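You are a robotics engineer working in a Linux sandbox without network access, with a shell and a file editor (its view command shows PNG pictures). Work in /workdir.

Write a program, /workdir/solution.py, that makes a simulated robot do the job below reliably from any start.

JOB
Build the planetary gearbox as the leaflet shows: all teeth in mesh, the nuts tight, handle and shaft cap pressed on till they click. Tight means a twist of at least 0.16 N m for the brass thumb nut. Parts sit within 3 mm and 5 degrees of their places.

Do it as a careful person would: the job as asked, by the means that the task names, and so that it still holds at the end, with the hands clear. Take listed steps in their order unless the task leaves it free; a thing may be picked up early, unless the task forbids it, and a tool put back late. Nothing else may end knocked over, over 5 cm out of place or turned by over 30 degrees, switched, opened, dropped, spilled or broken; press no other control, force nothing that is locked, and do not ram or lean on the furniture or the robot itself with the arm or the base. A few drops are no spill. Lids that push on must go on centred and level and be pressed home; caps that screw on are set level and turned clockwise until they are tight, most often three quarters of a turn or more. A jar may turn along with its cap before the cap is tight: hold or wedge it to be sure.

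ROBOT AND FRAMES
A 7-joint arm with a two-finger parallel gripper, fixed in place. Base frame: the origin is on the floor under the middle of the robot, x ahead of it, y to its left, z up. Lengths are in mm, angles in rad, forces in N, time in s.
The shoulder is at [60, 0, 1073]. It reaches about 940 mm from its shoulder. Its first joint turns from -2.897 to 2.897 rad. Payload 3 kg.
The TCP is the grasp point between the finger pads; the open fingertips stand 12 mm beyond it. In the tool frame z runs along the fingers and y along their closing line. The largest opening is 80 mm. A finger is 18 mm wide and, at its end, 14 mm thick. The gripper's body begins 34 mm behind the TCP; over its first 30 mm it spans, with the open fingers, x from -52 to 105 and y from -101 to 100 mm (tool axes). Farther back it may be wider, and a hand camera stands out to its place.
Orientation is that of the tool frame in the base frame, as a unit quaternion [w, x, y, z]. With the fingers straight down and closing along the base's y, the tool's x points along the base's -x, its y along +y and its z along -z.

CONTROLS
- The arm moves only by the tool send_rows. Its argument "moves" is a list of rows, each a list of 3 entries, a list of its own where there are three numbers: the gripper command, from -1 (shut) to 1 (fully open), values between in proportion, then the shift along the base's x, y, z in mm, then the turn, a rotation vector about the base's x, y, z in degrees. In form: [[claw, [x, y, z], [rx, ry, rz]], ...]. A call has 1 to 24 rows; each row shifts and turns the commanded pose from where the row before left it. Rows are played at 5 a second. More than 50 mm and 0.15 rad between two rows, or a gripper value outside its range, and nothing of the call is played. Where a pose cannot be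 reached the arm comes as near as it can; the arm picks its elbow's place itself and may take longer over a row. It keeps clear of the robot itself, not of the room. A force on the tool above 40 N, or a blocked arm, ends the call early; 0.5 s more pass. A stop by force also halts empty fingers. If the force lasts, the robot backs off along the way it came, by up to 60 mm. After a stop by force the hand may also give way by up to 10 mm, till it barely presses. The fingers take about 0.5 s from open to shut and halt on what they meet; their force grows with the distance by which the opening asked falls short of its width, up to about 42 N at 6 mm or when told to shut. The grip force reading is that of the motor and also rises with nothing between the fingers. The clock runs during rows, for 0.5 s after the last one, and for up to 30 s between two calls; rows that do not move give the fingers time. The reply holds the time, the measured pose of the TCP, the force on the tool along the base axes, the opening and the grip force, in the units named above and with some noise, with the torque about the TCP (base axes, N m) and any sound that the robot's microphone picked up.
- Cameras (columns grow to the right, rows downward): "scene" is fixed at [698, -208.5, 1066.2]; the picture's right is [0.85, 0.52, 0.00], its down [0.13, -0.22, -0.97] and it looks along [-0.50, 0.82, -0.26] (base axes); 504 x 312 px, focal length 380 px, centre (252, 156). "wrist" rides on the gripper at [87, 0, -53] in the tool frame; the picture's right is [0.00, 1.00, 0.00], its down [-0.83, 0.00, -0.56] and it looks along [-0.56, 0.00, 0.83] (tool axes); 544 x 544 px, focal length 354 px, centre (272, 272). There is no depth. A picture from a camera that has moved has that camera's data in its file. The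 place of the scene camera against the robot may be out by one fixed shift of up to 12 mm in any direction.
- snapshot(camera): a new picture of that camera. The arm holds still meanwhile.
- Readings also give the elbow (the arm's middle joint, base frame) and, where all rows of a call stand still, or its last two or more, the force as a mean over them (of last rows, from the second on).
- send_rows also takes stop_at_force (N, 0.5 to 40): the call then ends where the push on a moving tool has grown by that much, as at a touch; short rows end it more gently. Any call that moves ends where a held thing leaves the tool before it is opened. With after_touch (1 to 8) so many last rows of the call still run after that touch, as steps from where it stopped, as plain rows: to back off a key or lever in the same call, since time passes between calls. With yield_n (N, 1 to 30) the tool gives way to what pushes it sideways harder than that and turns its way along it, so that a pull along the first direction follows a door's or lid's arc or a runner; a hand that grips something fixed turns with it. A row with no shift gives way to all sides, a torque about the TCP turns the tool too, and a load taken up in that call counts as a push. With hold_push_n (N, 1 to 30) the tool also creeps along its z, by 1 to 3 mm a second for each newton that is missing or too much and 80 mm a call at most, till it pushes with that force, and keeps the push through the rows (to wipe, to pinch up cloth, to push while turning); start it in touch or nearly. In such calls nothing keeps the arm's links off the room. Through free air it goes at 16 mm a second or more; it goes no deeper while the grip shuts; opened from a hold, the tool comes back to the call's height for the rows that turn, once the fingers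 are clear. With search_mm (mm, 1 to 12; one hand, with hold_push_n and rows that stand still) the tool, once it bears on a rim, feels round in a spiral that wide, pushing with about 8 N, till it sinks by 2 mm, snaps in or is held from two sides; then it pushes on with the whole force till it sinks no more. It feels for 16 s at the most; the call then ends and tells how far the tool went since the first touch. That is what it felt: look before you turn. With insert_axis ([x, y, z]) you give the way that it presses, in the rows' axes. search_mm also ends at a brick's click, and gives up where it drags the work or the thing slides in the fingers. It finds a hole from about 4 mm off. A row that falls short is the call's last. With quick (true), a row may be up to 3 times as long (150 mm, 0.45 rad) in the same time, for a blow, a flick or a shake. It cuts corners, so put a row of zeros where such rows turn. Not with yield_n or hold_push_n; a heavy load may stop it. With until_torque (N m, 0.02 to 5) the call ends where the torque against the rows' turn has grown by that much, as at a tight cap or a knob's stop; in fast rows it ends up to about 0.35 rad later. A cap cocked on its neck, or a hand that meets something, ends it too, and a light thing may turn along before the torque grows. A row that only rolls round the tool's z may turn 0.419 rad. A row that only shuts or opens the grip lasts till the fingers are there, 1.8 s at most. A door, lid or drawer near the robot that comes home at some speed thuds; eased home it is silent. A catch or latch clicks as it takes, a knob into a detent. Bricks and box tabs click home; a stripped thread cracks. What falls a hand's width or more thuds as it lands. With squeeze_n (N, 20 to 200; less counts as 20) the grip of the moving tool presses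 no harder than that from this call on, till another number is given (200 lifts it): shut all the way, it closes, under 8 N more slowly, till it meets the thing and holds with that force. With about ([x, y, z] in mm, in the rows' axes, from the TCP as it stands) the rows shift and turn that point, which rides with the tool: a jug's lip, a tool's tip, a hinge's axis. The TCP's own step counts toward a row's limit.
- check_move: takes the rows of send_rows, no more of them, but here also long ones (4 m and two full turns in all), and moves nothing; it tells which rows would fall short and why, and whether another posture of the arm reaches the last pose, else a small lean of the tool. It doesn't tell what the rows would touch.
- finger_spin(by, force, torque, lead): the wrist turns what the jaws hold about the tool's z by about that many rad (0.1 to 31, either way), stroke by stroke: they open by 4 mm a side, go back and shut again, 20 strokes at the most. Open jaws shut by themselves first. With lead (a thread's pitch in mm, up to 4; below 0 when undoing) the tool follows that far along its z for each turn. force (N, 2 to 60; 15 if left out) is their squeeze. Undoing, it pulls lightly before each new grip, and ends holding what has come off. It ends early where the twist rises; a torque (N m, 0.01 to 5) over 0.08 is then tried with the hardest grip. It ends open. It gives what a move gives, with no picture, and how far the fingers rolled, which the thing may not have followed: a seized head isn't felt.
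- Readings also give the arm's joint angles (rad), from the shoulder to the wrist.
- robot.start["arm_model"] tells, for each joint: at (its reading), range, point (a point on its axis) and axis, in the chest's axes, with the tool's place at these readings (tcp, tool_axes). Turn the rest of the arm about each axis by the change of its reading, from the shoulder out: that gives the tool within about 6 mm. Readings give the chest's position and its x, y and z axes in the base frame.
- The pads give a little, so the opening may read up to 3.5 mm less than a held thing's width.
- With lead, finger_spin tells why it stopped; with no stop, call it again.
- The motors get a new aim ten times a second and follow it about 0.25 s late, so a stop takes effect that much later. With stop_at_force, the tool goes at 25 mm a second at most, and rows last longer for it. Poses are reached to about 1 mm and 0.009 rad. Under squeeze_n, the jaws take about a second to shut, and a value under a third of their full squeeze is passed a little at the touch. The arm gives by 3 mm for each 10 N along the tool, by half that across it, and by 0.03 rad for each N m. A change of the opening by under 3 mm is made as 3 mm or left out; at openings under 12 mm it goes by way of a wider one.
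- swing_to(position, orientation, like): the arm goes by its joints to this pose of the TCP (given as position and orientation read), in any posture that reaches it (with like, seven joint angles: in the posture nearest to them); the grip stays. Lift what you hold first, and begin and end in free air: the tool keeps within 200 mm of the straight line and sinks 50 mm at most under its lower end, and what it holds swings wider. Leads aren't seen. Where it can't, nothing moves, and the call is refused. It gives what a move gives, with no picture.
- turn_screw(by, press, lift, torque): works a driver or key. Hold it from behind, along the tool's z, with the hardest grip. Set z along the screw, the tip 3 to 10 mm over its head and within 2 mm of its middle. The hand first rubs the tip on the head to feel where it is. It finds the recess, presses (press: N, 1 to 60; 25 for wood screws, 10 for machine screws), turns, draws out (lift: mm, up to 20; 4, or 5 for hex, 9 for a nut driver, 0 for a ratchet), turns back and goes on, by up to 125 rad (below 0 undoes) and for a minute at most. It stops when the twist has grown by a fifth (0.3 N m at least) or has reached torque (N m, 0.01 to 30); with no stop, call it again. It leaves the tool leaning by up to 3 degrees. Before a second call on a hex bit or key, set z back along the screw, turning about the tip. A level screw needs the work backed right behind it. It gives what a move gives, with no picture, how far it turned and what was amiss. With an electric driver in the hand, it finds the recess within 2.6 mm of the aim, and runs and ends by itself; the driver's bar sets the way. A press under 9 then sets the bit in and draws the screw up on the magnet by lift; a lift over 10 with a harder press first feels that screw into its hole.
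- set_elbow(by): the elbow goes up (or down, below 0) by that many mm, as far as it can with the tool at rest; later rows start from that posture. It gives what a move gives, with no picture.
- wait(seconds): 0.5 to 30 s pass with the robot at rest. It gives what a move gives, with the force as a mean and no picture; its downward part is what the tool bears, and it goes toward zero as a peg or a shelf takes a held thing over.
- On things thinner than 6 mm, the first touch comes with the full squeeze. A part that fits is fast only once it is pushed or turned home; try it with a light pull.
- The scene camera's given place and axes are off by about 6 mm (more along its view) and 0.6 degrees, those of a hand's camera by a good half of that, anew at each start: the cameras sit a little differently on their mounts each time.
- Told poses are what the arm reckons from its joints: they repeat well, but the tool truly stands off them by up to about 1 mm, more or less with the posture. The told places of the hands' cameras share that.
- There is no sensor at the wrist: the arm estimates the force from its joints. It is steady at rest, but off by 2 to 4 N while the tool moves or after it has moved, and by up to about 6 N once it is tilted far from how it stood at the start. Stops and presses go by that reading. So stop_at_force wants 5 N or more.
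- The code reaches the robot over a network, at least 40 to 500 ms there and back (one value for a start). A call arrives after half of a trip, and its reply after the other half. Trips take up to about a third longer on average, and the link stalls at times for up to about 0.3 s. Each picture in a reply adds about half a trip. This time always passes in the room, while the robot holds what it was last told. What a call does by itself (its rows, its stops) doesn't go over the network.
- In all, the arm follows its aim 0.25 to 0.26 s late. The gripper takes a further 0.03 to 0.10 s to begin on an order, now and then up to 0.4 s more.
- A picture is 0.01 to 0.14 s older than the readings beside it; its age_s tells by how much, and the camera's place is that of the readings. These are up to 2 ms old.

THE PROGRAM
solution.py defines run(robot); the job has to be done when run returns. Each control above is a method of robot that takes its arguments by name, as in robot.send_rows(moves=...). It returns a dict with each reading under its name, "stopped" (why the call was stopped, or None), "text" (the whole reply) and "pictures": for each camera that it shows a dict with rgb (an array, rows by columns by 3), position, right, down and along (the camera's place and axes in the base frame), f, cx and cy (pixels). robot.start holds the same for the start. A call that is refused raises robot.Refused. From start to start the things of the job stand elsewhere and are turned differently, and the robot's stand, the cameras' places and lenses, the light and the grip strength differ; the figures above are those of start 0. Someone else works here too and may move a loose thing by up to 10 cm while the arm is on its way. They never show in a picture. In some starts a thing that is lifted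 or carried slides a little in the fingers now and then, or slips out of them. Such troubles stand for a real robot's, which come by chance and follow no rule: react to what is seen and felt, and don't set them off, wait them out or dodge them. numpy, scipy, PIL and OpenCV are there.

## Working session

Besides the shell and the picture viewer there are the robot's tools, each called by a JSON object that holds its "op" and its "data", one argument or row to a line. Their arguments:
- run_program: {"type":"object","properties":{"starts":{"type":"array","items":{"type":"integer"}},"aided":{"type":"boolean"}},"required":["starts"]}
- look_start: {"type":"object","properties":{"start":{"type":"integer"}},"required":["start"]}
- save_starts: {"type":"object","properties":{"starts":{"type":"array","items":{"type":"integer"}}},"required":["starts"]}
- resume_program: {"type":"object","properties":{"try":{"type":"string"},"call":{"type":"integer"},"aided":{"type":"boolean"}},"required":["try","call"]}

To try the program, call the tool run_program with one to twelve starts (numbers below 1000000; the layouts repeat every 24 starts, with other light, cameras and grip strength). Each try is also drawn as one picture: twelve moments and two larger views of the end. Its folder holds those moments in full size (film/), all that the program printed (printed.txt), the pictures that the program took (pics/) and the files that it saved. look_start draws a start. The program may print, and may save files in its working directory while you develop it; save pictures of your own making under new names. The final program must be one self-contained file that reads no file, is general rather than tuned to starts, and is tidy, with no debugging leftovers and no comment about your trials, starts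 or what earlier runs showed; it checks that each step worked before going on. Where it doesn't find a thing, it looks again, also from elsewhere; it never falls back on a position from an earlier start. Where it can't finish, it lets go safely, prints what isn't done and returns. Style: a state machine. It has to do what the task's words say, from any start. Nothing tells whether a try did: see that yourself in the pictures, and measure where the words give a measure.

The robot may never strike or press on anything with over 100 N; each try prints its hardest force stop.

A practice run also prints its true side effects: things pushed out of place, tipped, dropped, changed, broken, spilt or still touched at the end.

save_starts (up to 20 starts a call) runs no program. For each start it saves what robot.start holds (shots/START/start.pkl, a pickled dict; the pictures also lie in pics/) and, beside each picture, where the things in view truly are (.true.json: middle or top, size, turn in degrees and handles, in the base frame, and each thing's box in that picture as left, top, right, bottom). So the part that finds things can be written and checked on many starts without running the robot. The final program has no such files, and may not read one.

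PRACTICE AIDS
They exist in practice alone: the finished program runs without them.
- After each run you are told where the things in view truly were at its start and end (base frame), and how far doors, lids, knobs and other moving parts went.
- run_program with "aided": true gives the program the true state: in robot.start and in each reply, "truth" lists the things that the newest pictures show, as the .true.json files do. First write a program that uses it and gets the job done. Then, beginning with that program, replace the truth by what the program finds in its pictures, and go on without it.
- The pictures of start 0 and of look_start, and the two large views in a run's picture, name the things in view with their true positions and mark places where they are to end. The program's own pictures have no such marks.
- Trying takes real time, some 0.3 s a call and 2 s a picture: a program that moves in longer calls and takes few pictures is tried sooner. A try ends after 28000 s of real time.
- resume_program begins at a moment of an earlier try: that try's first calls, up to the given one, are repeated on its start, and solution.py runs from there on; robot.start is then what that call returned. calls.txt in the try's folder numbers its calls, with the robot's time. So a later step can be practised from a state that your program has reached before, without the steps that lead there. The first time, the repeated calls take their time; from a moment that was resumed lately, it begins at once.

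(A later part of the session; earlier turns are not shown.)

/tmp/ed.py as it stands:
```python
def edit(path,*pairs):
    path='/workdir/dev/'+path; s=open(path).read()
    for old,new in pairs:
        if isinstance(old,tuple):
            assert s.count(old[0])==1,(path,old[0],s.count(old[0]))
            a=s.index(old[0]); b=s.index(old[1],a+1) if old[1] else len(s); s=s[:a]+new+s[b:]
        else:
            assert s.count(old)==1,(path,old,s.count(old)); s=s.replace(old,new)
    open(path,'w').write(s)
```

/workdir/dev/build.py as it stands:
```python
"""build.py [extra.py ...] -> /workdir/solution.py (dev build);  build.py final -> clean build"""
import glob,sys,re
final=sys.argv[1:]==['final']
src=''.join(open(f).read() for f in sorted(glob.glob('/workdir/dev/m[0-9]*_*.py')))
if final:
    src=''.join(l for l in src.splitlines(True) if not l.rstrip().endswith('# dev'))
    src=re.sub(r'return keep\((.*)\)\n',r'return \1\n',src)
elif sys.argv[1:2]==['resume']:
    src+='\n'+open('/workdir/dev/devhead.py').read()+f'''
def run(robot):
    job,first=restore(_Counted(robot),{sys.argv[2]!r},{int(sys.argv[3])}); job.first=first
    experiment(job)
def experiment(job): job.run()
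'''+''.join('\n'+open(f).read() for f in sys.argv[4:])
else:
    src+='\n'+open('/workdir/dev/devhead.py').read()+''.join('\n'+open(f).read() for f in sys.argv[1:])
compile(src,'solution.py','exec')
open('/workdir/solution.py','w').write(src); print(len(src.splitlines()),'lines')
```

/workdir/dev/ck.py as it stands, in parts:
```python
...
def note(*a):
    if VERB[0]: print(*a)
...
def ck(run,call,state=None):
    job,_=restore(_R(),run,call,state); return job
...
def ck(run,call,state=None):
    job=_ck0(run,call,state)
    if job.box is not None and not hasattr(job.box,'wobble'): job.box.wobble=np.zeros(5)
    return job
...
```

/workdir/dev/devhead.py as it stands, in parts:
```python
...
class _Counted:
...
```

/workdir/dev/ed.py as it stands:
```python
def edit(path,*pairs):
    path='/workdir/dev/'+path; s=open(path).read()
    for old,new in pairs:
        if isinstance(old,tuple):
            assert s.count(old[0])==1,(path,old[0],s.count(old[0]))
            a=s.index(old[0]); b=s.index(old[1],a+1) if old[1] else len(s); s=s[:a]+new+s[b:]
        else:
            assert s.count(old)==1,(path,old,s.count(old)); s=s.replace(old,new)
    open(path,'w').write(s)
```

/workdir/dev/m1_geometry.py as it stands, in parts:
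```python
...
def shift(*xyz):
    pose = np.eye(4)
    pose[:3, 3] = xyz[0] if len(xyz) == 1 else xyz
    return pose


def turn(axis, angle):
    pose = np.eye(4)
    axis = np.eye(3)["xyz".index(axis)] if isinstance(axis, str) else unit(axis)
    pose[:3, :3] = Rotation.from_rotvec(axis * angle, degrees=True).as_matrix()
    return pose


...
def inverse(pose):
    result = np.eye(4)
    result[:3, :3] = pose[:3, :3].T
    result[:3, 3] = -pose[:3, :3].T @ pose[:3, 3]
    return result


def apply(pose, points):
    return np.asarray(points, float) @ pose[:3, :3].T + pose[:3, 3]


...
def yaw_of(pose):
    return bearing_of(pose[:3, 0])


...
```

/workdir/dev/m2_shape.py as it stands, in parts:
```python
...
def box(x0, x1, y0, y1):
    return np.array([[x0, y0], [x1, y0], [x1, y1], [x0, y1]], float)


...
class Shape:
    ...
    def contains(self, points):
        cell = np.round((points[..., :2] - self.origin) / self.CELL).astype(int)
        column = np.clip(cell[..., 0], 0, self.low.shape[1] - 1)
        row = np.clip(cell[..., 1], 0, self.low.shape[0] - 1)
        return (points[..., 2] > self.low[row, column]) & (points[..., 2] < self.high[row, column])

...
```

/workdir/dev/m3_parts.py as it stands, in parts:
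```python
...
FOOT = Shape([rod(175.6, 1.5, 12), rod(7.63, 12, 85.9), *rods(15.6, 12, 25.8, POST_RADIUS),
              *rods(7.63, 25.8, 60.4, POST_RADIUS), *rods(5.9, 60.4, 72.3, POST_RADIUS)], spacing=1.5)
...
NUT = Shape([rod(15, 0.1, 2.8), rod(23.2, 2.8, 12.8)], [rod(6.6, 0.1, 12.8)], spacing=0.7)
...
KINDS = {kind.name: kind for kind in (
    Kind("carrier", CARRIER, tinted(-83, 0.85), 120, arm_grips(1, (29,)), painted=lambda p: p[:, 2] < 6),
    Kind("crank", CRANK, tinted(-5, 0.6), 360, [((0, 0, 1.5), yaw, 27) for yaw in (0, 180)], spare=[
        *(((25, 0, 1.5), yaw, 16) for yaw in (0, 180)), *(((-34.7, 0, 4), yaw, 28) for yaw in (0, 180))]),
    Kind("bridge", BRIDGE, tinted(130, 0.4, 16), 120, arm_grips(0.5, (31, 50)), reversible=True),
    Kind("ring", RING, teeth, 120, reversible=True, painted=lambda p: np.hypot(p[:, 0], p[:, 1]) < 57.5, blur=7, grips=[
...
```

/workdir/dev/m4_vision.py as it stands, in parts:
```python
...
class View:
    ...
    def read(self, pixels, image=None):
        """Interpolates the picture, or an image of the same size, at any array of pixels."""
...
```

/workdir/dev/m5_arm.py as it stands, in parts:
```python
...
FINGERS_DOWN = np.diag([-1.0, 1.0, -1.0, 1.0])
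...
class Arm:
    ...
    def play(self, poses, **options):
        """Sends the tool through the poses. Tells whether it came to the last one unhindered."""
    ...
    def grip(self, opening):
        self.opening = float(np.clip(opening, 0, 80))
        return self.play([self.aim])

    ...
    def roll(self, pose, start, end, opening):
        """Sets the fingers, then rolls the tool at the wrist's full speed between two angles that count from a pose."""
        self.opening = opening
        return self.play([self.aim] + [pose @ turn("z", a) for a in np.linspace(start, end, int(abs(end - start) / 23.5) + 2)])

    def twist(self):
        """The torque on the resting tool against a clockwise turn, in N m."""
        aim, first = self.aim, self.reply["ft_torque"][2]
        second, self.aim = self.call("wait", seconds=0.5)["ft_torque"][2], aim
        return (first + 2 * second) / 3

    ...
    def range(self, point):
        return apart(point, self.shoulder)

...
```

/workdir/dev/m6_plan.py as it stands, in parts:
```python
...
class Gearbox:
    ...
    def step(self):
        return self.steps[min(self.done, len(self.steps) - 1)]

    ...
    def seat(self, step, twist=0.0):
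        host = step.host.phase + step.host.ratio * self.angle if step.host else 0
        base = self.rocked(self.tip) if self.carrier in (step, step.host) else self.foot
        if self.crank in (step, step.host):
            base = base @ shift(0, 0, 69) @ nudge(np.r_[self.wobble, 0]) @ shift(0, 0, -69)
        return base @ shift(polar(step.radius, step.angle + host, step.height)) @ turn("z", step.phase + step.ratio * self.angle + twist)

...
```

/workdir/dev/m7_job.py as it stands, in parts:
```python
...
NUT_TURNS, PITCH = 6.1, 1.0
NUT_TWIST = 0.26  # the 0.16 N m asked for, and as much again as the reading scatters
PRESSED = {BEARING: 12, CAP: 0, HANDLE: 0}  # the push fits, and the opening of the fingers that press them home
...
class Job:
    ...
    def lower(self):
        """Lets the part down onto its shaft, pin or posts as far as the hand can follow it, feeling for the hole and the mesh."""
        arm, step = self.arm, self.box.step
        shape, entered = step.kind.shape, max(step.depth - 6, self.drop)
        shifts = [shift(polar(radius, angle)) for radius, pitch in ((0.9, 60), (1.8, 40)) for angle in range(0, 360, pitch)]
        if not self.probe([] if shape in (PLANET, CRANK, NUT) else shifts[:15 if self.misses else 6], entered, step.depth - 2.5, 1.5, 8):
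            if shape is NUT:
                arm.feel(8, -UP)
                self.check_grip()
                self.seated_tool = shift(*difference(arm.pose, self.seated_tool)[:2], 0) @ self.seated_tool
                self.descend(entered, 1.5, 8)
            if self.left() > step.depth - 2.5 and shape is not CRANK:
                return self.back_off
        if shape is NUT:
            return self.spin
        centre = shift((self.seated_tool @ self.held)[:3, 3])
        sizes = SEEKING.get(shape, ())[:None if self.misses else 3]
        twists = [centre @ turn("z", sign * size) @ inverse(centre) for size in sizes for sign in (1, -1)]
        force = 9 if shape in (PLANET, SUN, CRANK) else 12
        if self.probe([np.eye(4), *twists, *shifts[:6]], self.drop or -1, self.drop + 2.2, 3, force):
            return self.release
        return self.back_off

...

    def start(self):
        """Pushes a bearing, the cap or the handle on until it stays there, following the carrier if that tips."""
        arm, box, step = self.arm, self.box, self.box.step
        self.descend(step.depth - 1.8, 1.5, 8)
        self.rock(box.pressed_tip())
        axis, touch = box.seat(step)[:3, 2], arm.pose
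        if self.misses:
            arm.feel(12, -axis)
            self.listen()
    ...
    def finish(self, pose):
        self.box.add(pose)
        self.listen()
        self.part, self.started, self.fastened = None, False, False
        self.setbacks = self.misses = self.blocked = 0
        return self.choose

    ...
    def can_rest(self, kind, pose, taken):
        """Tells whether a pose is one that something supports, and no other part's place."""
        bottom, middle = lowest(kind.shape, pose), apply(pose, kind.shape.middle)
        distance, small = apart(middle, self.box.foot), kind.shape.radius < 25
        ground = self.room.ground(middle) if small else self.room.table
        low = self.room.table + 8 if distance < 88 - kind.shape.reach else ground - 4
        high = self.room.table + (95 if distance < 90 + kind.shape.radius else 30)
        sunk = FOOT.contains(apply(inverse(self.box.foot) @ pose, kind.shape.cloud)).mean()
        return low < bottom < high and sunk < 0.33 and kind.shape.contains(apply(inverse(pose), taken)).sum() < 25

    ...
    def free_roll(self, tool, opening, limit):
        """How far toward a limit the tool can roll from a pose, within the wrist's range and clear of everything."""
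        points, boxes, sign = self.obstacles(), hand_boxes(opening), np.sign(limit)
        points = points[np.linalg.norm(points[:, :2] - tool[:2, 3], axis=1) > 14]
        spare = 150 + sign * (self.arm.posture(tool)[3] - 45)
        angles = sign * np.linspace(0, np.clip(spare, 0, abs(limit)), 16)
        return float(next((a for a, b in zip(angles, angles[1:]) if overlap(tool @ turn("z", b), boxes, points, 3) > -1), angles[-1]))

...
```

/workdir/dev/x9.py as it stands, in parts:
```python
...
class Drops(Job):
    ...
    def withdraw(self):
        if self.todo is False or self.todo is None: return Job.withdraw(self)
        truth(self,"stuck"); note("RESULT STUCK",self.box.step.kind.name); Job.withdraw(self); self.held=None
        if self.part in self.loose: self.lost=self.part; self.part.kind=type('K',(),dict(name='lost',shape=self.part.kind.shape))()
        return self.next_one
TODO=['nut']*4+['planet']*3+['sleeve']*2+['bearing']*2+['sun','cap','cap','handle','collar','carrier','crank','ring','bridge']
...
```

```bash
cd /workdir; cat dev/ck.py; cat > /tmp/t.py <<'E'
exec(open('/workdir/dev/ck.py').read())
job=ck('025_start33',346,'make_way')
job=job[0] if isinstance(job,tuple) else job
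p=job.part; print(p.pose.round(2))
print(FOOT.contains(apply(inverse(job.box.foot)@p.pose,p.kind.shape.cloud)).mean())
for st in job.box.steps:
    for d in ((0,0,0),(1.5,0,0),(0,0,-2),(1.5,0,-2)):
        print(st.kind.name,d,round(FOOT.contains(apply(inverse(job.box.foot)@shift(*d)@job.box.seat(st),st.kind.shape.cloud)).mean(),2),end='; ')
    print()
for k in KINDS.values():
    print(k.name,[round(FOOT.contains(apply(shift(40,20,12-dz),k.shape.cloud)).mean(),2) for dz in (0.5,1,2,3)])
E
python /tmp/t.py
```

```text
"""helpers: load a checkpoint offline"""
exec(open('/workdir/dev/rv.py').read().split("if __name__")[0])
exec(open('/workdir/dev/devhead.py').read())
def note(*a):
    if VERB[0]: print(*a)
VERB=[0]
def mark(*a): pass
class _R:
    class Refused(Exception): pass
def ck(run,call,state=None):
    job,_=restore(_R(),run,call,state); return job
_ck0=ck
def ck(run,call,state=None):
    job=_ck0(run,call,state)
    if job.box is not None and not hasattr(job.box,'wobble'): job.box.wobble=np.zeros(5)
    return job
_ck1=ck
def ck(run,call,state=None):
    job=_ck1(run,call,state)
    if not hasattr(job,'missed'): job.missed=[]
    return job
[[ -0.    -0.99   0.16 421.97]
 [  0.    -0.16  -0.99 609.76]
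 [  1.    -0.     0.   757.25]
 [  0.     0.     0.     1.  ]]
0.49122807017543857
collar (0, 0, 0) 0.0; collar (1.5, 0, 0) 0.08; collar (0, 0, -2) 0.45; collar (1.5, 0, -2) 0.49; 
carrier (0, 0, 0) 0.0; carrier (1.5, 0, 0) 0.02; carrier (0, 0, -2) 0.0; carrier (1.5, 0, -2) 0.02; 
bearing (0, 0, 0) 0.0; bearing (1.5, 0, 0) 0.0; bearing (0, 0, -2) 0.0; bearing (1.5, 0, -2) 0.0; 
bearing (0, 0, 0) 0.0; bearing (1.5, 0, 0) 0.0; bearing (0, 0, -2) 0.0; bearing (1.5, 0, -2) 0.0; 
bearing (0, 0, 0) 0.0; bearing (1.5, 0, 0) 0.0; bearing (0, 0, -2) 0.0; bearing (1.5, 0, -2) 0.0; 
ring (0, 0, 0) 0.0; ring (1.5, 0, 0) 0.01; ring (0, 0, -2) 0.03; ring (1.5, 0, -2) 0.03; 
planet (0, 0, 0) 0.0; planet (1.5, 0, 0) 0.0; planet (0, 0, -2) 0.0; planet (1.5, 0, -2) 0.0; 
planet (0, 0, 0) 0.0; planet (1.5, 0, 0) 0.0; planet (0, 0, -2) 0.0; planet (1.5, 0, -2) 0.0; 
planet (0, 0, 0) 0.0; planet (1.5, 0, 0) 0.0; planet (0, 0, -2) 0.0; planet (1.5, 0, -2) 0.0; 
sun (0, 0, 0) 0.0; sun (1.5, 0, 0) 0.04; sun (0, 0, -2) 0.0; sun (1.5, 0, -2) 0.04; 
sleeve (0, 0, 0) 0.0; sleeve (1.5, 0, 0) 0.12; sleeve (0, 0, -2) 0.0; sleeve (1.5, 0, -2) 0.12; 
sleeve (0, 0, 0) 0.0; sleeve (1.5, 0, 0) 0.12; sleeve (0, 0, -2) 0.0; sleeve (1.5, 0, -2) 0.12; 
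sleeve (0, 0, 0) 0.0; sleeve (1.5, 0, 0) 0.12; sleeve (0, 0, -2) 0.0; sleeve (1.5, 0, -2) 0.12; 
bridge (0, 0, 0) 0.0; bridge (1.5, 0, 0) 0.01; bridge (0, 0, -2) 0.0; bridge (1.5, 0, -2) 0.02; 
nut (0, 0, 0) 0.0; nut (1.5, 0, 0) 0.03; nut (0, 0, -2) 0.04; nut (1.5, 0, -2) 0.04; 
nut (0, 0, 0) 0.0; nut (1.5, 0, 0) 0.03; nut (0, 0, -2) 0.04; nut (1.5, 0, -2) 0.04; 
nut (0, 0, 0) 0.0; nut (1.5, 0, 0) 0.03; nut (0, 0, -2) 0.04; nut (1.5, 0, -2) 0.04; 
crank (0, 0, 0) 0.0; crank (1.5, 0, 0) 0.0; crank (0, 0, -2) 0.0; crank (1.5, 0, -2) 0.0; 
cap (0, 0, 0) 0.02; cap (1.5, 0, 0) 0.06; cap (0, 0, -2) 0.05; cap (1.5, 0, -2) 0.09; 
handle (0, 0, 0) 0.0; handle (1.5, 0, 0) 0.0; handle (0, 0, -2) 0.0; handle (1.5, 0, -2) 0.0; 
carrier [np.float64(0.4), np.float64(0.4), np.float64(0.43), np.float64(0.44)]
crank [np.float64(0.37), np.float64(0.37), np.float64(0.39), np.float64(0.39)]
bridge [np.float64(0.35), np.float64(0.35), np.float64(0.38), np.float64(0.38)]
ring [np.float64(0.19), np.float64(0.2), np.float64(0.23), np.float64(0.24)]
planet [np.float64(0.24), np.float64(0.25), np.float64(0.29), np.float64(0.33)]
sun [np.float64(0.21), np.float64(0.22), np.float64(0.25), np.float64(0.28)]
collar [np.float64(0.41), np.float64(0.45), np.float64(0.45), np.float64(0.49)]
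cap [np.float64(0.37), np.float64(0.41), np.float64(0.41), np.float64(0.44)]
nut [np.float64(0.19), np.float64(0.21), np.float64(0.21), np.float64(0.47)]
bearing [np.float64(0.41), np.float64(0.45), np.float64(0.45), np.float64(0.49)]
sleeve [np.float64(0.33), np.float64(0.37), np.float64(0.37), np.float64(0.4)]
handle [np.float64(0.28), np.float64(0.3), np.float64(0.3), np.float64(0.33)]
```

```bash
cd /workdir; cat > /tmp/t.py <<'E'
exec(open('/workdir/dev/ck.py').read())
job=ck('025_start33',346,'make_way')
p=job.part
for up in (3,3.5,4): print(FOOT.contains(apply(shift(0,0,up)@inverse(job.box.foot)@p.pose,p.kind.shape.cloud)).mean())
E
python /tmp/t.py; python - <<'E'
exec(open('/workdir/dev/ed.py').read())
edit('m7_job.py',
("""        sunk = FOOT.contains(apply(inverse(self.box.foot) @ pose, kind.shape.cloud)).mean()
        return low < bottom < high and sunk < 0.33 and""","""        sunk = FOOT.contains(apply(inverse(self.box.foot) @ shift(0, 0, 4) @ pose, kind.shape.cloud)).mean()
        return low < bottom < high and sunk < 0.2 and"""))
E
cat > dev/x10.py <<'E'
def nuts(job,tag):
    r=job.robot.snapshot(camera="scene")
    p=job.arm.pose[:3,3]
    for t in r.get("truth") or []:
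        if 'nut' in t['name']:
            m=t['centre']
            if np.hypot(m[0]-p[0],m[1]-p[1])<20: note("NUT",tag,m,t['yaw'],t['tilt'],'tool',round(yaw_of(job.arm.pose@FINGERS_DOWN)),'gap',job.arm.gap); return
    note("NUT",tag,"unseen")
class Trial(Job):
    def choose(self):
        b=self.box
        b.steps=[s for s in b.steps if s.kind.shape is NUT]
        if b.done==len(b.steps): return self.withdraw
        return Job.choose(self)
    def check(self):
        return self.finish(self.box.seat(self.box.step))
    def spin(self):
        nuts(self,"before spin"); arm=self.arm; roll=arm.roll; count=[0]
        def r(pose,start,end,opening):
            if opening==0:
                count[0]+=1
                if count[0]==3:
                    T=[arm.twist()]; arm.grip(0); G=[arm.gap]; aim=arm.aim
                    for k in range(19):
                        arm.play([arm.aim@turn("z",2.5)]); T.append(arm.twist()); G.append(arm.gap)
                    note("FREE",np.array(T),np.array(G)); start+=47.5
            out=roll(pose,start,end,opening)
            if opening==0: nuts(self,"stroke %d"%(end-start))
            return out
        arm.roll=r
        try: return Job.spin(self)
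        finally: del arm.roll
    def tighten(self):
        arm=self.arm; nuts(self,"after spin")
        T=[arm.twist()]; arm.grip(0); G=[arm.gap]
        for k in range(19):
            arm.play([arm.aim@turn("z",2.5)]); T.append(arm.twist()); G.append(arm.gap)
        note("TIGHT",np.array(T),np.array(G)); nuts(self,"after steps")
        arm.grip(self.width+10)
        first=arm.aim; back=self.free_roll(first,self.width+10,-120)
        arm.roll(first,0,back,self.width+10); arm.roll(first,back,0,0); nuts(self,"after extra %d"%back)
        arm.grip(self.width+10)
        return self.retreat
def run(robot):
    Trial(_Counted(robot)).run()
E
python dev/build.py dev/x10.py
```

```text
0.3508771929824561
0.34210526315789475
0.34210526315789475
2491 lines
```

{"op": "run_program", "data": {
  "starts": [74,76,79,81],
  "aided": true
}}

```text
start 74: the program ran to its end; ended at 603 s after 429 calls; force stops 0; side effects: none; picture: runs/026_start74/film.png
truly, at the start (base frame, mm): gearbox foot middle [656.0, 245.0, 783.0], turned -97.0 degrees; thrust collar middle [607.0, 454.0, 752.0], turned -3.0 degrees; planet carrier middle [725.0, 431.0, 760.0], turned 1.0 degrees; ring gear middle [679.0, 561.0, 755.0], turned -91.0 degrees; planet gear middle [493.0, 604.0, 760.0], turned -91.0 degrees; planet gear middle [491.0, 529.0, 760.0], turned -91.0 degrees; planet gear middle [486.0, 437.0, 760.0], turned -37.0 degrees; sun gear middle [709.0, 51.0, 773.0], turned 83.0 degrees; gearbox bridge middle [708.0, -78.0, 758.0], turned -90.0 degrees; spacer sleeve middle [544.0, -148.0, 755.0], turned 116.0 degrees; spacer sleeve middle [600.0, -147.0, 755.0], turned 27.0 degrees; spacer sleeve middle [642.0, 72.0, 755.0], turned 43.0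 degrees; gearbox crank middle [575.0, -73.0, 760.0], turned -66.0 degrees; brass thumb nut middle [492.0, 14.0, 754.0], turned -105.0 degrees; brass thumb nut middle [589.0, 33.0, 754.0], turned 25.0 degrees; brass thumb nut middle [537.0, 74.0, 754.0], turned 20.0 degrees
truly, at the end (base frame, mm): gearbox foot middle [656.0, 244.0, 783.0], turned -97.0 degrees; thrust collar middle [607.0, 454.0, 752.0], turned -3.0 degrees; planet carrier middle [725.0, 431.0, 760.0], turned 1.0 degrees; ring gear middle [679.0, 561.0, 755.0], turned -91.0 degrees; planet gear middle [493.0, 604.0, 760.0], turned -91.0 degrees; planet gear middle [491.0, 529.0, 760.0], turned -91.0 degrees; planet gear middle [486.0, 437.0, 760.0], turned -37.0 degrees; sun gear middle [709.0, 51.0, 773.0], turned 83.0 degrees; gearbox bridge middle [708.0, -78.0, 758.0], turned -90.0 degrees; spacer sleeve middle [544.0, -148.0, 755.0], turned 116.0 degrees; spacer sleeve middle [600.0, -147.0, 755.0], turned 27.0 degrees; spacer sleeve middle [642.0, 72.0, 755.0], turned 43.0 degrees; gearbox crank middle [575.0, -73.0, 760.0], turned -66.0 degrees; brass thumb nut middle [627.0, 312.0, 808.0], turned -4.0 degrees; brass thumb nut middle [612.0, 185.0, 808.0], turned 118.0 degrees; brass thumb nut middle [730.0, 235.0, 808.0], turned 109.0 degrees
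All parts of the gearbox are fitted.

start 76: the program ran to its end; ended at 604 s after 431 calls; force stops 0; side effects: none; picture: runs/026_start76/film.png
truly, at the start (base frame, mm): gearbox foot middle [402.0, 515.0, 783.0], turned -45.0 degrees; thrust collar middle [134.0, 571.0, 752.0], turned -155.0 degrees; planet carrier middle [291.0, 628.0, 760.0], turned -106.0 degrees; ring gear middle [203.0, 765.0, 755.0], turned -45.0 degrees; planet bearing middle [87.0, 709.0, 755.0], turned -45.0 degrees; planet gear middle [45.0, 660.0, 760.0], turned -45.0 degrees; planet bearing middle [126.0, 670.0, 755.0], turned -45.0 degrees; planet gear middle [98.0, 607.0, 760.0], turned -45.0 degrees; planet bearing middle [165.0, 631.0, 755.0], turned -45.0 degrees; planet gear middle [165.0, 524.0, 760.0], turned -93.0 degrees; sun gear middle [575.0, 417.0, 773.0], turned 10.0 degrees; gearbox bridge middle [670.0, 336.0, 758.0], turned -45.0 degrees; spacer sleeve middle [496.0, 388.0, 755.0], turned -122.0 degrees; spacer sleeve middle [558.0, 250.0, 755.0], turned -48.0 degrees; spacer sleeve middle [534.0, 354.0, 755.0], turned 56.0 degrees; gearbox crank middle [395.0, 312.0, 760.0], turned 179.0 degrees
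truly, at the end (base frame, mm): gearbox foot middle [402.0, 515.0, 783.0], turned -45.0 degrees; thrust collar middle [134.0, 571.0, 752.0], turned -155.0 degrees; planet carrier middle [270.0, 650.0, 760.0], turned -106.0 degrees; ring gear middle [203.0, 765.0, 755.0], turned -45.0 degrees; planet bearing middle [87.0, 709.0, 755.0], turned -45.0 degrees; planet gear middle [45.0, 660.0, 760.0], turned -45.0 degrees; planet bearing middle [126.0, 670.0, 755.0], turned -45.0 degrees; planet gear middle [98.0, 607.0, 760.0], turned -45.0 degrees; planet bearing middle [165.0, 631.0, 755.0], turned -45.0 degrees; planet gear middle [165.0, 524.0, 760.0], turned -93.0 degrees; sun gear middle [575.0, 417.0, 773.0], turned 10.0 degrees; gearbox bridge middle [670.0, 336.0, 758.0], turned -45.0 degrees; spacer sleeve middle [496.0, 388.0, 755.0], turned -122.0 degrees; spacer sleeve middle [558.0, 250.0, 755.0], turned -48.0 degrees; spacer sleeve middle [534.0, 354.0, 755.0], turned 56.0 degrees; gearbox crank middle [395.0, 312.0, 760.0], turned 179.0 degrees
All parts of the gearbox are fitted.

start 79: the program ran to its end; ended at 586 s after 427 calls; force stops 0; side effects: none; picture: runs/026_start79/film.png
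truly, at the start (base frame, mm): gearbox foot middle [418.0, 595.0, 783.0], turned -39.0 degrees; thrust collar middle [225.0, 663.0, 752.0], turned -176.0 degrees; planet carrier middle [281.0, 753.0, 760.0], turned -69.0 degrees; ring gear middle [162.0, 842.0, 755.0], turned -37.0 degrees; planet bearing middle [55.0, 772.0, 755.0], turned -37.0 degrees; planet gear middle [-8.0, 771.0, 757.0], turned 72.0 degrees; planet gear middle [79.0, 671.0, 760.0], turned -37.0 degrees; planet bearing middle [142.0, 705.0, 755.0], turned -37.0 degrees; planet gear middle [139.0, 626.0, 760.0], turned -37.0 degrees; sun gear middle [576.0, 547.0, 773.0], turned -177.0 degrees; gearbox bridge middle [652.0, 397.0, 758.0], turned -45.0 degrees; spacer sleeve middle [411.0, 357.0, 755.0], turned -53.0 degrees; spacer sleeve middle [488.0, 464.0, 755.0], turned 118.0 degrees; spacer sleeve middle [520.0, 354.0, 755.0], turned -45.0 degrees; gearbox crank middle [596.0, 307.0, 760.0], turned 140.0 degrees; brass thumb nut middle [495.0, 410.0, 754.0], turned -139.0 degrees
truly, at the end (base frame, mm): gearbox foot middle [418.0, 594.0, 783.0], turned -40.0 degrees; thrust collar middle [225.0, 663.0, 752.0], turned -176.0 degrees; planet carrier middle [281.0, 753.0, 760.0], turned -69.0 degrees; ring gear middle [162.0, 842.0, 755.0], turned -37.0 degrees; planet bearing middle [55.0, 772.0, 755.0], turned -37.0 degrees; planet gear middle [-8.0, 771.0, 757.0], turned 72.0 degrees; planet gear middle [79.0, 671.0, 760.0], turned -37.0 degrees; planet bearing middle [142.0, 705.0, 755.0], turned -37.0 degrees; planet gear middle [139.0, 626.0, 760.0], turned -37.0 degrees; sun gear middle [576.0, 547.0, 773.0], turned -177.0 degrees; gearbox bridge middle [652.0, 397.0, 758.0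], turned -45.0 degrees; spacer sleeve middle [411.0, 357.0, 755.0], turned -53.0 degrees; spacer sleeve middle [488.0, 464.0, 755.0], turned 118.0 degrees; spacer sleeve middle [520.0, 354.0, 755.0], turned -45.0 degrees; gearbox crank middle [596.0, 307.0, 760.0], turned 140.0 degrees; brass thumb nut middle [345.0, 607.0, 808.0], turned -36.0 degrees
All parts of the gearbox are fitted.

start 81: the program ran to its end; ended at 593 s after 427 calls; force stops 0; side effects: none; picture: runs/026_start81/film.png
truly, at the start (base frame, mm): gearbox foot middle [490.0, 590.0, 783.0], turned -45.0 degrees; thrust collar middle [277.0, 665.0, 752.0], turned -170.0 degrees; planet carrier middle [364.0, 712.0, 760.0], turned 132.0 degrees; ring gear middle [274.0, 835.0, 755.0], turned -45.0 degrees; planet bearing middle [158.0, 780.0, 755.0], turned -45.0 degrees; planet gear middle [114.0, 813.0, 756.0], turned -64.0 degrees; planet bearing middle [197.0, 741.0, 755.0], turned -45.0 degrees; planet gear middle [89.0, 723.0, 760.0], turned 7.0 degrees; planet bearing middle [236.0, 702.0, 755.0], turned -45.0 degrees; planet gear middle [165.0, 650.0, 760.0], turned -162.0 degrees; sun gear middle [684.0, 529.0, 773.0], turned -164.0 degrees; gearbox bridge middle [722.0, 397.0, 758.0], turned -45.0 degrees; spacer sleeve middle [600.0, 416.0, 755.0], turned 57.0 degrees; spacer sleeve middle [550.0, 454.0, 755.0], turned -141.0 degrees; spacer sleeve middle [571.0, 390.0, 755.0], turned 130.0 degrees; gearbox crank middle [643.0, 268.0, 760.0], turned 157.0 degrees
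truly, at the end (base frame, mm): gearbox foot middle [490.0, 589.0, 783.0], turned -45.0 degrees; thrust collar middle [277.0, 665.0, 752.0], turned -170.0 degrees; planet carrier middle [364.0, 712.0, 760.0], turned 132.0 degrees; ring gear middle [274.0, 835.0, 755.0], turned -45.0 degrees; planet bearing middle [158.0, 780.0, 755.0], turned -45.0 degrees; planet gear middle [114.0, 813.0, 756.0], turned -64.0 degrees; planet bearing middle [197.0, 741.0, 755.0], turned -45.0 degrees; planet gear middle [89.0, 723.0, 760.0], turned 7.0 degrees; planet bearing middle [236.0, 702.0, 755.0], turned -45.0 degrees; planet gear middle [165.0, 650.0, 760.0], turned -162.0 degrees; sun gear middle [684.0, 529.0, 773.0], turned -164.0 degrees; gearbox bridge middle [722.0, 397.0, 758.0], turned -45.0 degrees; spacer sleeve middle [600.0, 416.0, 755.0], turned 57.0 degrees; spacer sleeve middle [550.0, 454.0, 755.0], turned -141.0 degrees; spacer sleeve middle [571.0, 390.0, 755.0], turned 130.0 degrees; gearbox crank middle [643.0, 268.0, 760.0], turned 157.0 degrees
All parts of the gearbox are fitted.
```

```bash
cd /workdir; for s in 74 76 79 81; do echo == $s; grep -E "^NUT|^FREE|^TIGHT|^ " runs/026_start$s/log.txt | grep -v "miss\|seen " | cut -c1-330 | sed -E 's/ +/ /g'; done | head -170
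```

```text
== 74
NUT before spin [627.0, 313.0, 814.0] -4.0 0 tool 98 gap 22.8
NUT stroke 174 [627.0, 313.0, 814.0] -180.0 0 tool -76 gap 22.8
NUT stroke 300 [628.0, 313.0, 813.0] -120.0 0 tool -76 gap 22.8
FREE [0.21 0.29 0.17 0.27 0.23 0.32 0.12 0.2 0.17 0.39 0.15 0.13 0.09 0.16 0.34 0.24 0.26 0.31 0.2 0.24] [22.8 22.8 22.8 22.8 22.8 22.8 22.8 22.8 22.8 22.8 22.8 22.8 22.8 22.8 22.8 22.8 22.8 22.8 22.8 22.8]
NUT stroke 252 [628.0, 313.0, 812.0] -61.0 0 tool -76 gap 22.8
NUT stroke 300 [628.0, 313.0, 811.0] -1.0 0 tool -76 gap 22.8
NUT stroke 300 [628.0, 313.0, 811.0] 59.0 0 tool -76 gap 22.8
NUT stroke 300 [628.0, 313.0, 810.0] 119.0 0 tool -76 gap 22.8
NUT stroke 300 [628.0, 313.0, 809.0] 179.0 0 tool -76 gap 22.8
NUT stroke 221 [628.0, 313.0, 808.0] -4.0 0 tool 2 gap 22.8
NUT after spin [628.0, 313.0, 808.0] -4.0 0 tool 2 gap 33.9
TIGHT [0.3 0.49 0.43 0.34 0.42 0.55 0.3 0.11 0.43 0.43 0.19 0.45 0.38 0.41 0.32 0.4 0.23 0.29 0.34 0.16] [22.8 23.1 23.1 23.1 23.1 23.1 22.8 22.8 22.8 22.8 22.8 22.8 22.8 23.1 23.1 23.1 23.1 23.1 22.8 22.8]
NUT after steps [628.0, 313.0, 808.0] -4.0 0 tool -45 gap 22.8
NUT after extra -120 [628.0, 313.0, 808.0] -4.0 0 tool -45 gap 22.8
NUT before spin unseen
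NUT stroke 184 unseen
NUT stroke 300 unseen
FREE [0.17 0.2 0.24 0.09 0.22 0.26 0.27 0.25 0.25 0.23 0.19 0.25 0.19 0.19 0.33 0.1 0.21 0.2 0.1 0.24] [22.8 22.8 22.8 22.8 22.8 22.8 22.8 22.8 22.8 22.8 22.8 22.8 22.8 22.8 22.8 22.8 22.8 22.8 22.8 22.8]
NUT stroke 252 unseen
NUT stroke 300 unseen
NUT stroke 300 unseen
NUT stroke 300 unseen
NUT stroke 300 unseen
NUT stroke 211 unseen
NUT after spin unseen
TIGHT [0.26 0.52 0.26 0.32 0.3 0.28 0.16 0.25 0.38 0.47 0.52 0.42 0.39 0.44 0.27 0.25 0.31 0.11 0.17 0.3 ] [23.1 23.1 23.1 23.1 22.8 22.8 22.8 22.8 22.8 22.8 22.8 22.8 23.1 23.1 23.1 23.1 23.1 22.8 22.8 22.8]
NUT after steps unseen
NUT after extra -120 unseen
NUT before spin [730.0, 235.0, 814.0] 110.0 0 tool 98 gap 22.8
NUT stroke 183 [730.0, 235.0, 814.0] -72.0 0 tool -86 gap 22.8
NUT stroke 300 [730.0, 235.0, 813.0] -11.0 0 tool -86 gap 22.8
FREE [ 0.25 0.12 0.16 0.25 0.22 0.15 0.09 0.22 0.21 0.14 0.17 -0.07 0.12 0.12 0.2 0.14 0.22 0.14 0.18 0.15] [22.8 22.8 22.8 22.8 22.8 22.8 22.8 22.8 22.8 22.8 22.8 22.8 22.8 22.8 22.8 22.8 22.8 22.8 22.8 22.8]
NUT stroke 252 [730.0, 235.0, 812.0] 49.0 0 tool -86 gap 22.8
NUT stroke 300 [730.0, 235.0, 811.0] 109.0 0 tool -86 gap 22.8
NUT stroke 300 [730.0, 235.0, 811.0] 170.0 0 tool -86 gap 22.8
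NUT stroke 300 [730.0, 235.0, 810.0] -131.0 0 tool -86 gap 22.8
NUT stroke 300 [730.0, 235.0, 809.0] -71.0 0 tool -86 gap 22.8
NUT stroke 212 [730.0, 235.0, 808.0] 109.0 0 tool 2 gap 22.8
NUT after spin [730.0, 235.0, 808.0] 109.0 0 tool 1 gap 33.6
TIGHT [0.37 0.35 0.46 0.31 0.36 0.33 0.31 0.28 0.3 0.23 0.26 0.28 0.32 0.35 0.47 0.38 0.4 0.42 0.22 0.26] [22.8 22.8 22.8 23.1 23.1 23.1 23.1 23.1 23.1 22.8 22.8 22.8 22.8 22.8 22.8 23.1 23.1 23.1 23.1 23.1]
NUT after steps [730.0, 235.0, 808.0] 109.0 0 tool -46 gap 23.1
NUT after extra -120 [730.0, 235.0, 808.0] 109.0 0 tool -46 gap 23.1
== 76
NUT before spin unseen
NUT stroke 184 unseen
NUT stroke 300 unseen
FREE [-0.04 -0.06 -0.06 -0.12 -0.01 0.03 -0.16 -0.21 -0.34 -0.22 -0.23 -0.07 -0.13 -0.14 -0.09 -0.09 -0.12 -0.01 0.17 0.13] [22.8 22.8 22.8 22.8 22.8 22.8 22.8 22.8 22.8 22.8 22.8 22.8 22.8 22.8 22.8 22.8 22.8 22.8 22.8 22.8]
NUT stroke 252 unseen
NUT stroke 300 unseen
NUT stroke 300 unseen
NUT stroke 300 unseen
NUT stroke 300 unseen
NUT stroke 211 unseen
NUT after spin unseen
TIGHT [-0.07 0.12 0.07 0.13 -0.04 0.12 -0.07 -0.1 -0.1 -0.06 0.19 0.32 0.28 0.24 0.16 0.1 0.12 0.09 0.06 0.09] [23.1 23.1 23.1 23.1 23.1 23.1 23.1 22.8 22.8 22.8 22.8 22.8 22.8 23.1 23.1 23.1 23.1 23.1 23.1 22.8]
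NUT after steps unseen
NUT after extra -120 unseen
NUT before spin unseen
NUT stroke 176 unseen
NUT stroke 300 unseen
FREE [-0.28 -0.18 -0.26 -0.25 -0.23 -0.17 -0.19 -0.08 -0.13 -0.13 -0.24 -0.12 -0.18 -0.21 -0.18 -0.14 -0.04 -0.07 -0.14 -0.09] [22.8 22.8 22.8 22.8 22.8 22.8 22.8 22.8 22.8 22.8 22.8 22.8 22.8 22.8 22.8 22.8 22.8 22.8 22.8 22.8]
NUT stroke 252 unseen
NUT stroke 300 unseen
NUT stroke 300 unseen
NUT stroke 300 unseen
NUT stroke 300 unseen
NUT stroke 219 unseen
NUT after spin unseen
TIGHT [-0.22 -0.03 -0.07 -0.07 0.02 0.07 -0.01 -0.07 0.01 -0.19 -0.06 0.01 0.11 0.14 -0.03 0.06 0.11 0.12 0.03 0.04] [22.8 22.8 23.1 23.1 23.1 23.1 23.1 23.1 22.8 22.8 22.8 22.8 22.8 22.8 23.1 23.1 23.1 23.1 23.1 23.1]
NUT after steps unseen
NUT after extra -120 unseen
NUT before spin unseen
NUT stroke 173 unseen
NUT stroke 300 unseen
FREE [-0.13 -0.11 -0.18 -0.23 -0.16 -0.27 -0.15 -0.28 -0.21 -0.16 -0.27 -0.17 -0.1 -0.14 -0.08 0.08 0.01 0.04 0.02 -0.01] [22.8 22.8 22.8 22.8 22.8 22.8 22.8 22.8 22.8 22.8 22.8 22.8 22.8 22.8 22.8 22.8 22.8 22.8 22.8 22.8]
NUT stroke 252 unseen
NUT stroke 300 unseen
NUT stroke 300 unseen
NUT stroke 300 unseen
NUT stroke 300 unseen
NUT stroke 222 unseen
NUT after spin unseen
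TIGHT [-0.38 -0.09 -0.01 0.13 0.03 0.08 0.14 0.06 -0.01 -0.15 -0.03 -0.09 -0.07 0.05 0.04 0.15 0.01 0.03 0.08 -0.02] [22.8 22.8 22.8 22.8 22.8 23.1 23.1 23.1 23.1 23.1 23.1 22.8 22.8 22.8 22.8 22.8 22.8 23.1 23.1 23.1]
NUT after steps unseen
NUT after extra -120 unseen
== 79
NUT before spin unseen
NUT stroke 172 unseen
NUT stroke 300 unseen
FREE [-0.05 -0.01 -0.02 -0.04 -0.01 -0.05 0.01 -0.01 -0. 0.02 -0. 0.02 0. 0.05 0.01 -0.01 0.02 -0.04 -0.05 -0.07] [22.4 22.4 22.4 22.4 22.4 22.4 22.4 22.4 22.4 22.4 22.4 22.4 22.4 22.4 22.4 22.4 22.4 22.4 22.4 22.4]
NUT stroke 252 unseen
NUT stroke 300 unseen
NUT stroke 300 unseen
NUT stroke 300 unseen
NUT stroke 300 unseen
NUT stroke 223 unseen
NUT after spin unseen
TIGHT [ 0.04 0.4 0.28 0.24 0.25 0.15 0.03 0.1 0.22 0.28 0.42 0.44 0.37 0.28 0.28 0.22 0.18 0.11 -0.01 0.15] [23. 23. 23. 23. 23. 22.7 22.7 22.4 22.4 22.4 22.7 22.7 22.7 23. 23. 23. 23. 22.7 22.7 22.4]
NUT after steps unseen
NUT after extra -120 unseen
NUT before spin unseen
NUT stroke 181 unseen
NUT stroke 300 unseen
FREE [-0.07 -0.07 -0.05 -0.05 -0.1 -0.12 -0.13 -0.14 -0.19 -0.12 -0.07 -0.12 -0.05 -0.05 -0.05 -0.02 0.01 0.05 0.04 0. ] [23. 23. 23. 23. 23. 23. 23. 23. 23. 23. 23. 23. 23. 23. 23. 23. 23. 23. 23. 23.]
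NUT stroke 252 unseen
NUT stroke 300 unseen
NUT stroke 300 unseen
NUT stroke 300 unseen
NUT stroke 300 unseen
NUT stroke 214 unseen
NUT after spin unseen
TIGHT [0.06 0.19 0.28 0.34 0.4 0.42 0.4 0.34 0.35 0.28 0.22 0.13 0.04 0.08 0.17 0.28 0.44 0.38 0.29 0.3 ] [22.7 22.7 22.4 22.4 22.7 22.7 22.7 23. 23. 23. 23. 22.7 22.7 22.7 22.4 22.4 22.7 22.7 22.7 23. ]
NUT after steps unseen
NUT after extra -120 unseen
NUT before spin unseen
NUT stroke 177 unseen
NUT stroke 300 unseen
FREE [-0.07 -0.05 -0.04 -0.05 -0.05 -0.07 -0.06 -0.09 -0.13 -0.13 -0.09 -0.1 -0.1 -0.11 -0.11 -0.13 -0.13 -0.08 -0.13 -0.11] [23. 23. 23. 23. 23. 23. 23. 23. 23. 23. 23. 23. 23. 23. 23. 23. 23. 23. 23. 23.]
NUT stroke 252 unseen
NUT stroke 300 unseen
NUT stroke 300 unseen
NUT stroke 300 unseen
NUT stroke 300 unseen
NUT stroke 218 unseen
NUT after spin unseen
TIGHT [-0.08 -0.12 0.01 0.19 0.26 0.34 0.24 0.24 0.23 0.13 0.08 0.15 0.02 -0.06 0.07 0.19 0.41 0.4 0.26 0.3 ] [22.7 22.7 22.4 22.4 22.4 22.7 22.7 23. 23. 23. 23. 23. 22.7 22.7 22.4 22.4 22.4 22.7 22.7 23. ]
NUT after steps unseen
NUT after extra -120 unseen
== 81
NUT before spin unseen
NUT stroke 172 unseen
NUT stroke 300 unseen
FREE [-0.08 -0.08 -0.09 -0.09 -0.11 -0.08 -0.02 -0.04 0.03 0.02 0.01 -0.02 -0.01 -0.05 -0.03 0.01 0. -0.06 0.02 -0.08] [22.6 22.6 22.6 22.6 22.6 22.6 22.6 22.6 22.6 22.6 22.6 22.6 22.6 22.6 22.6 22.6 22.6 22.6 22.6 22.6]
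NUT stroke 252 unseen
NUT stroke 300 unseen
NUT stroke 300 unseen
NUT stroke 300 unseen
NUT stroke 300 unseen
NUT stroke 223 unseen
NUT after spin unseen
TIGHT [0.13 0.52 0.29 0.23 0.08 0.09 0.09 0.06 0.19 0.25 0.36 0.27 0.36 0.28 0.32 0.19 0.23 0.13 0.06 0.06] [22.9 22.9 23. 22.9 22.9 22.8 22.6 22.6 22.6 22.6 22.6 22.6 22.8 22.9 23. 22.9 22.9 22.8 22.6 22.6]
NUT after steps unseen
NUT after extra -120 unseen
NUT before spin unseen
NUT stroke 180 unseen
NUT stroke 300 unseen
FREE [-0.04 -0.03 -0.05 -0.02 -0.05 -0.11 -0.1 -0.07 -0.05 -0.03 -0.06 0. 0.04 0.07 0.07 0.03 -0.02 0.01 0.01 0.02] [23. 23. 23. 23. 23. 23. 23. 23. 23. 23. 23. 23. 23. 23. 23. 23. 23. 23. 23. 23.]
NUT stroke 252 unseen
NUT stroke 300 unseen
NUT stroke 300 unseen
NUT stroke 300 unseen
NUT stroke 300 unseen
NUT stroke 215 unseen
NUT after spin unseen
TIGHT [-0.01 0.08 0.08 0.08 0.2 0.3 0.35 0.43 0.29 0.35 0.36 0.28 0.24 0.07 0.03 0.08 0.25 0.26 0.41 0.41] [22.9 22.8 22.6 22.6 22.6 22.6 22.6 22.6 22.8 22.9 23. 23. 22.9 22.8 22.6 22.6 22.6 22.6 22.6 22.6]
NUT after steps unseen
NUT after extra -120 unseen
NUT before spin unseen
NUT stroke 175 unseen
NUT stroke 300 unseen
FREE [-0.01 0.05 0.01 -0.11 -0.07 -0.13 -0.09 -0.06 -0.04 -0.05 -0.06 -0.07 -0.05 -0.08 -0.07 -0.07 -0.09 -0.09 -0.06 -0.04] [22.6 22.6 22.6 22.6 22.6 22.6 22.6 22.6 22.6 22.6 22.6 22.6 22.6 22.6 22.6 22.6 22.6 22.6 22.6 22.6]
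NUT stroke 252 unseen
NUT stroke 300 unseen
NUT stroke 300 unseen
NUT stroke 300 unseen
NUT stroke 300 unseen
NUT stroke 220 unseen
NUT after spin unseen
TIGHT [0.03 0.4 0.36 0.27 0.15 0.13 0.08 0.04 0.12 0.27 0.36 0.31 0.3 0.28 0.24 0.26 0.18 0.16 0.05 0.11] [22.9 22.9 23. 23. 23. 22.9 22.7 22.6 22.6 22.6 22.6 22.7 22.8 22.9 23. 23. 22.9 22.8 22.7 22.6]
```

```bash
cd /workdir; python - <<'E'
exec(open('/workdir/dev/ed.py').read())
edit('m7_job.py',
(("    def tighten(self):","    def start(self):"),'''    def tighten(self):
        """Turns the nut on in small steps until the twist has risen and the pads ride over its corners: then it turns no more."""
        arm = self.arm
        twists, risen = [arm.twist()], False
        arm.grip(0)
        gaps = [arm.gap]
        while len(twists) < 20 and not self.fastened:
            arm.play([arm.aim @ turn("z", 2.5)])
            twists.append(arm.twist())
            gaps.append(arm.gap)
            risen |= twists[-1] - min(twists) > NUT_TWIST
            self.fastened = risen and (np.ptp(gaps) > 0.15 or self.misses > 1)
        arm.play([arm.aim @ turn("z", angle) for angle in (2.5, 5)])
        arm.grip(self.width + 10)
        note("TWIST", self.fastened, np.array(twists), np.array(gaps))  # dev
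        self.misses += 1
        return self.retreat if self.fastened or self.misses > 5 else self.spin

'''),
("NUT_TWIST = 0.26  # the 0.16 N m asked for, and as much again as the reading scatters","NUT_TWIST = 0.22  # the 0.16 N m asked for, and a margin for the reading's scatter"),
("""        if shape is NUT:
            return self.spin
""","""        if shape is NUT:
            self.misses = 0
            return self.spin
"""))
edit('x9.py',
("""        if self.part in self.loose: self.lost=self.part; self.part.kind=type('K',(),dict(name='lost',shape=self.part.kind.shape))()
""","""        self.todo=[n for n in self.todo if n!=self.box.step.kind.name]
"""))
E
cat dev/dt.py; python dev/build.py dev/x9.py; grep -h "gap" runs/025_start*/log.txt | grep -c . 
```

```text
import sys,re
for run in sys.argv[1:]:
    print('==',run); out=''; stops=[l for l in open(f'/workdir/runs/{run}/printed.txt').read().split('\n') if l.startswith('Stopped')]
    for l in open(f'/workdir/runs/{run}/log.txt').read().split('\n'):
        if l.startswith('====='):
            w=l.split()
            if w[1]=='next_one': print(out); out=f'{w[-1]:>4}'
            elif w[1] in('search','set_down','take','make_way'): out+=' '+w[1][:4]
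        elif l.startswith('TESTDROP'): out+=' |'+l[9:].replace('from foot','@')
        elif l.startswith('TRUTH dropped'): out+=' tilt'+str(re.findall(r'\], (\S+?)\)',l))
        elif l.startswith('DROPPED') and not prev.startswith('TRUTH'): out+=' !NAT'
        elif l.startswith('SLIPPED'): out+=' !SLIP'
        elif l.startswith('RESULT'): out+=' => '+l[7:]+(' :: '+stops.pop(0)[9:] if 'STUCK' in l and stops else '')
        prev=l
    print(out)
2510 lines
5527
```

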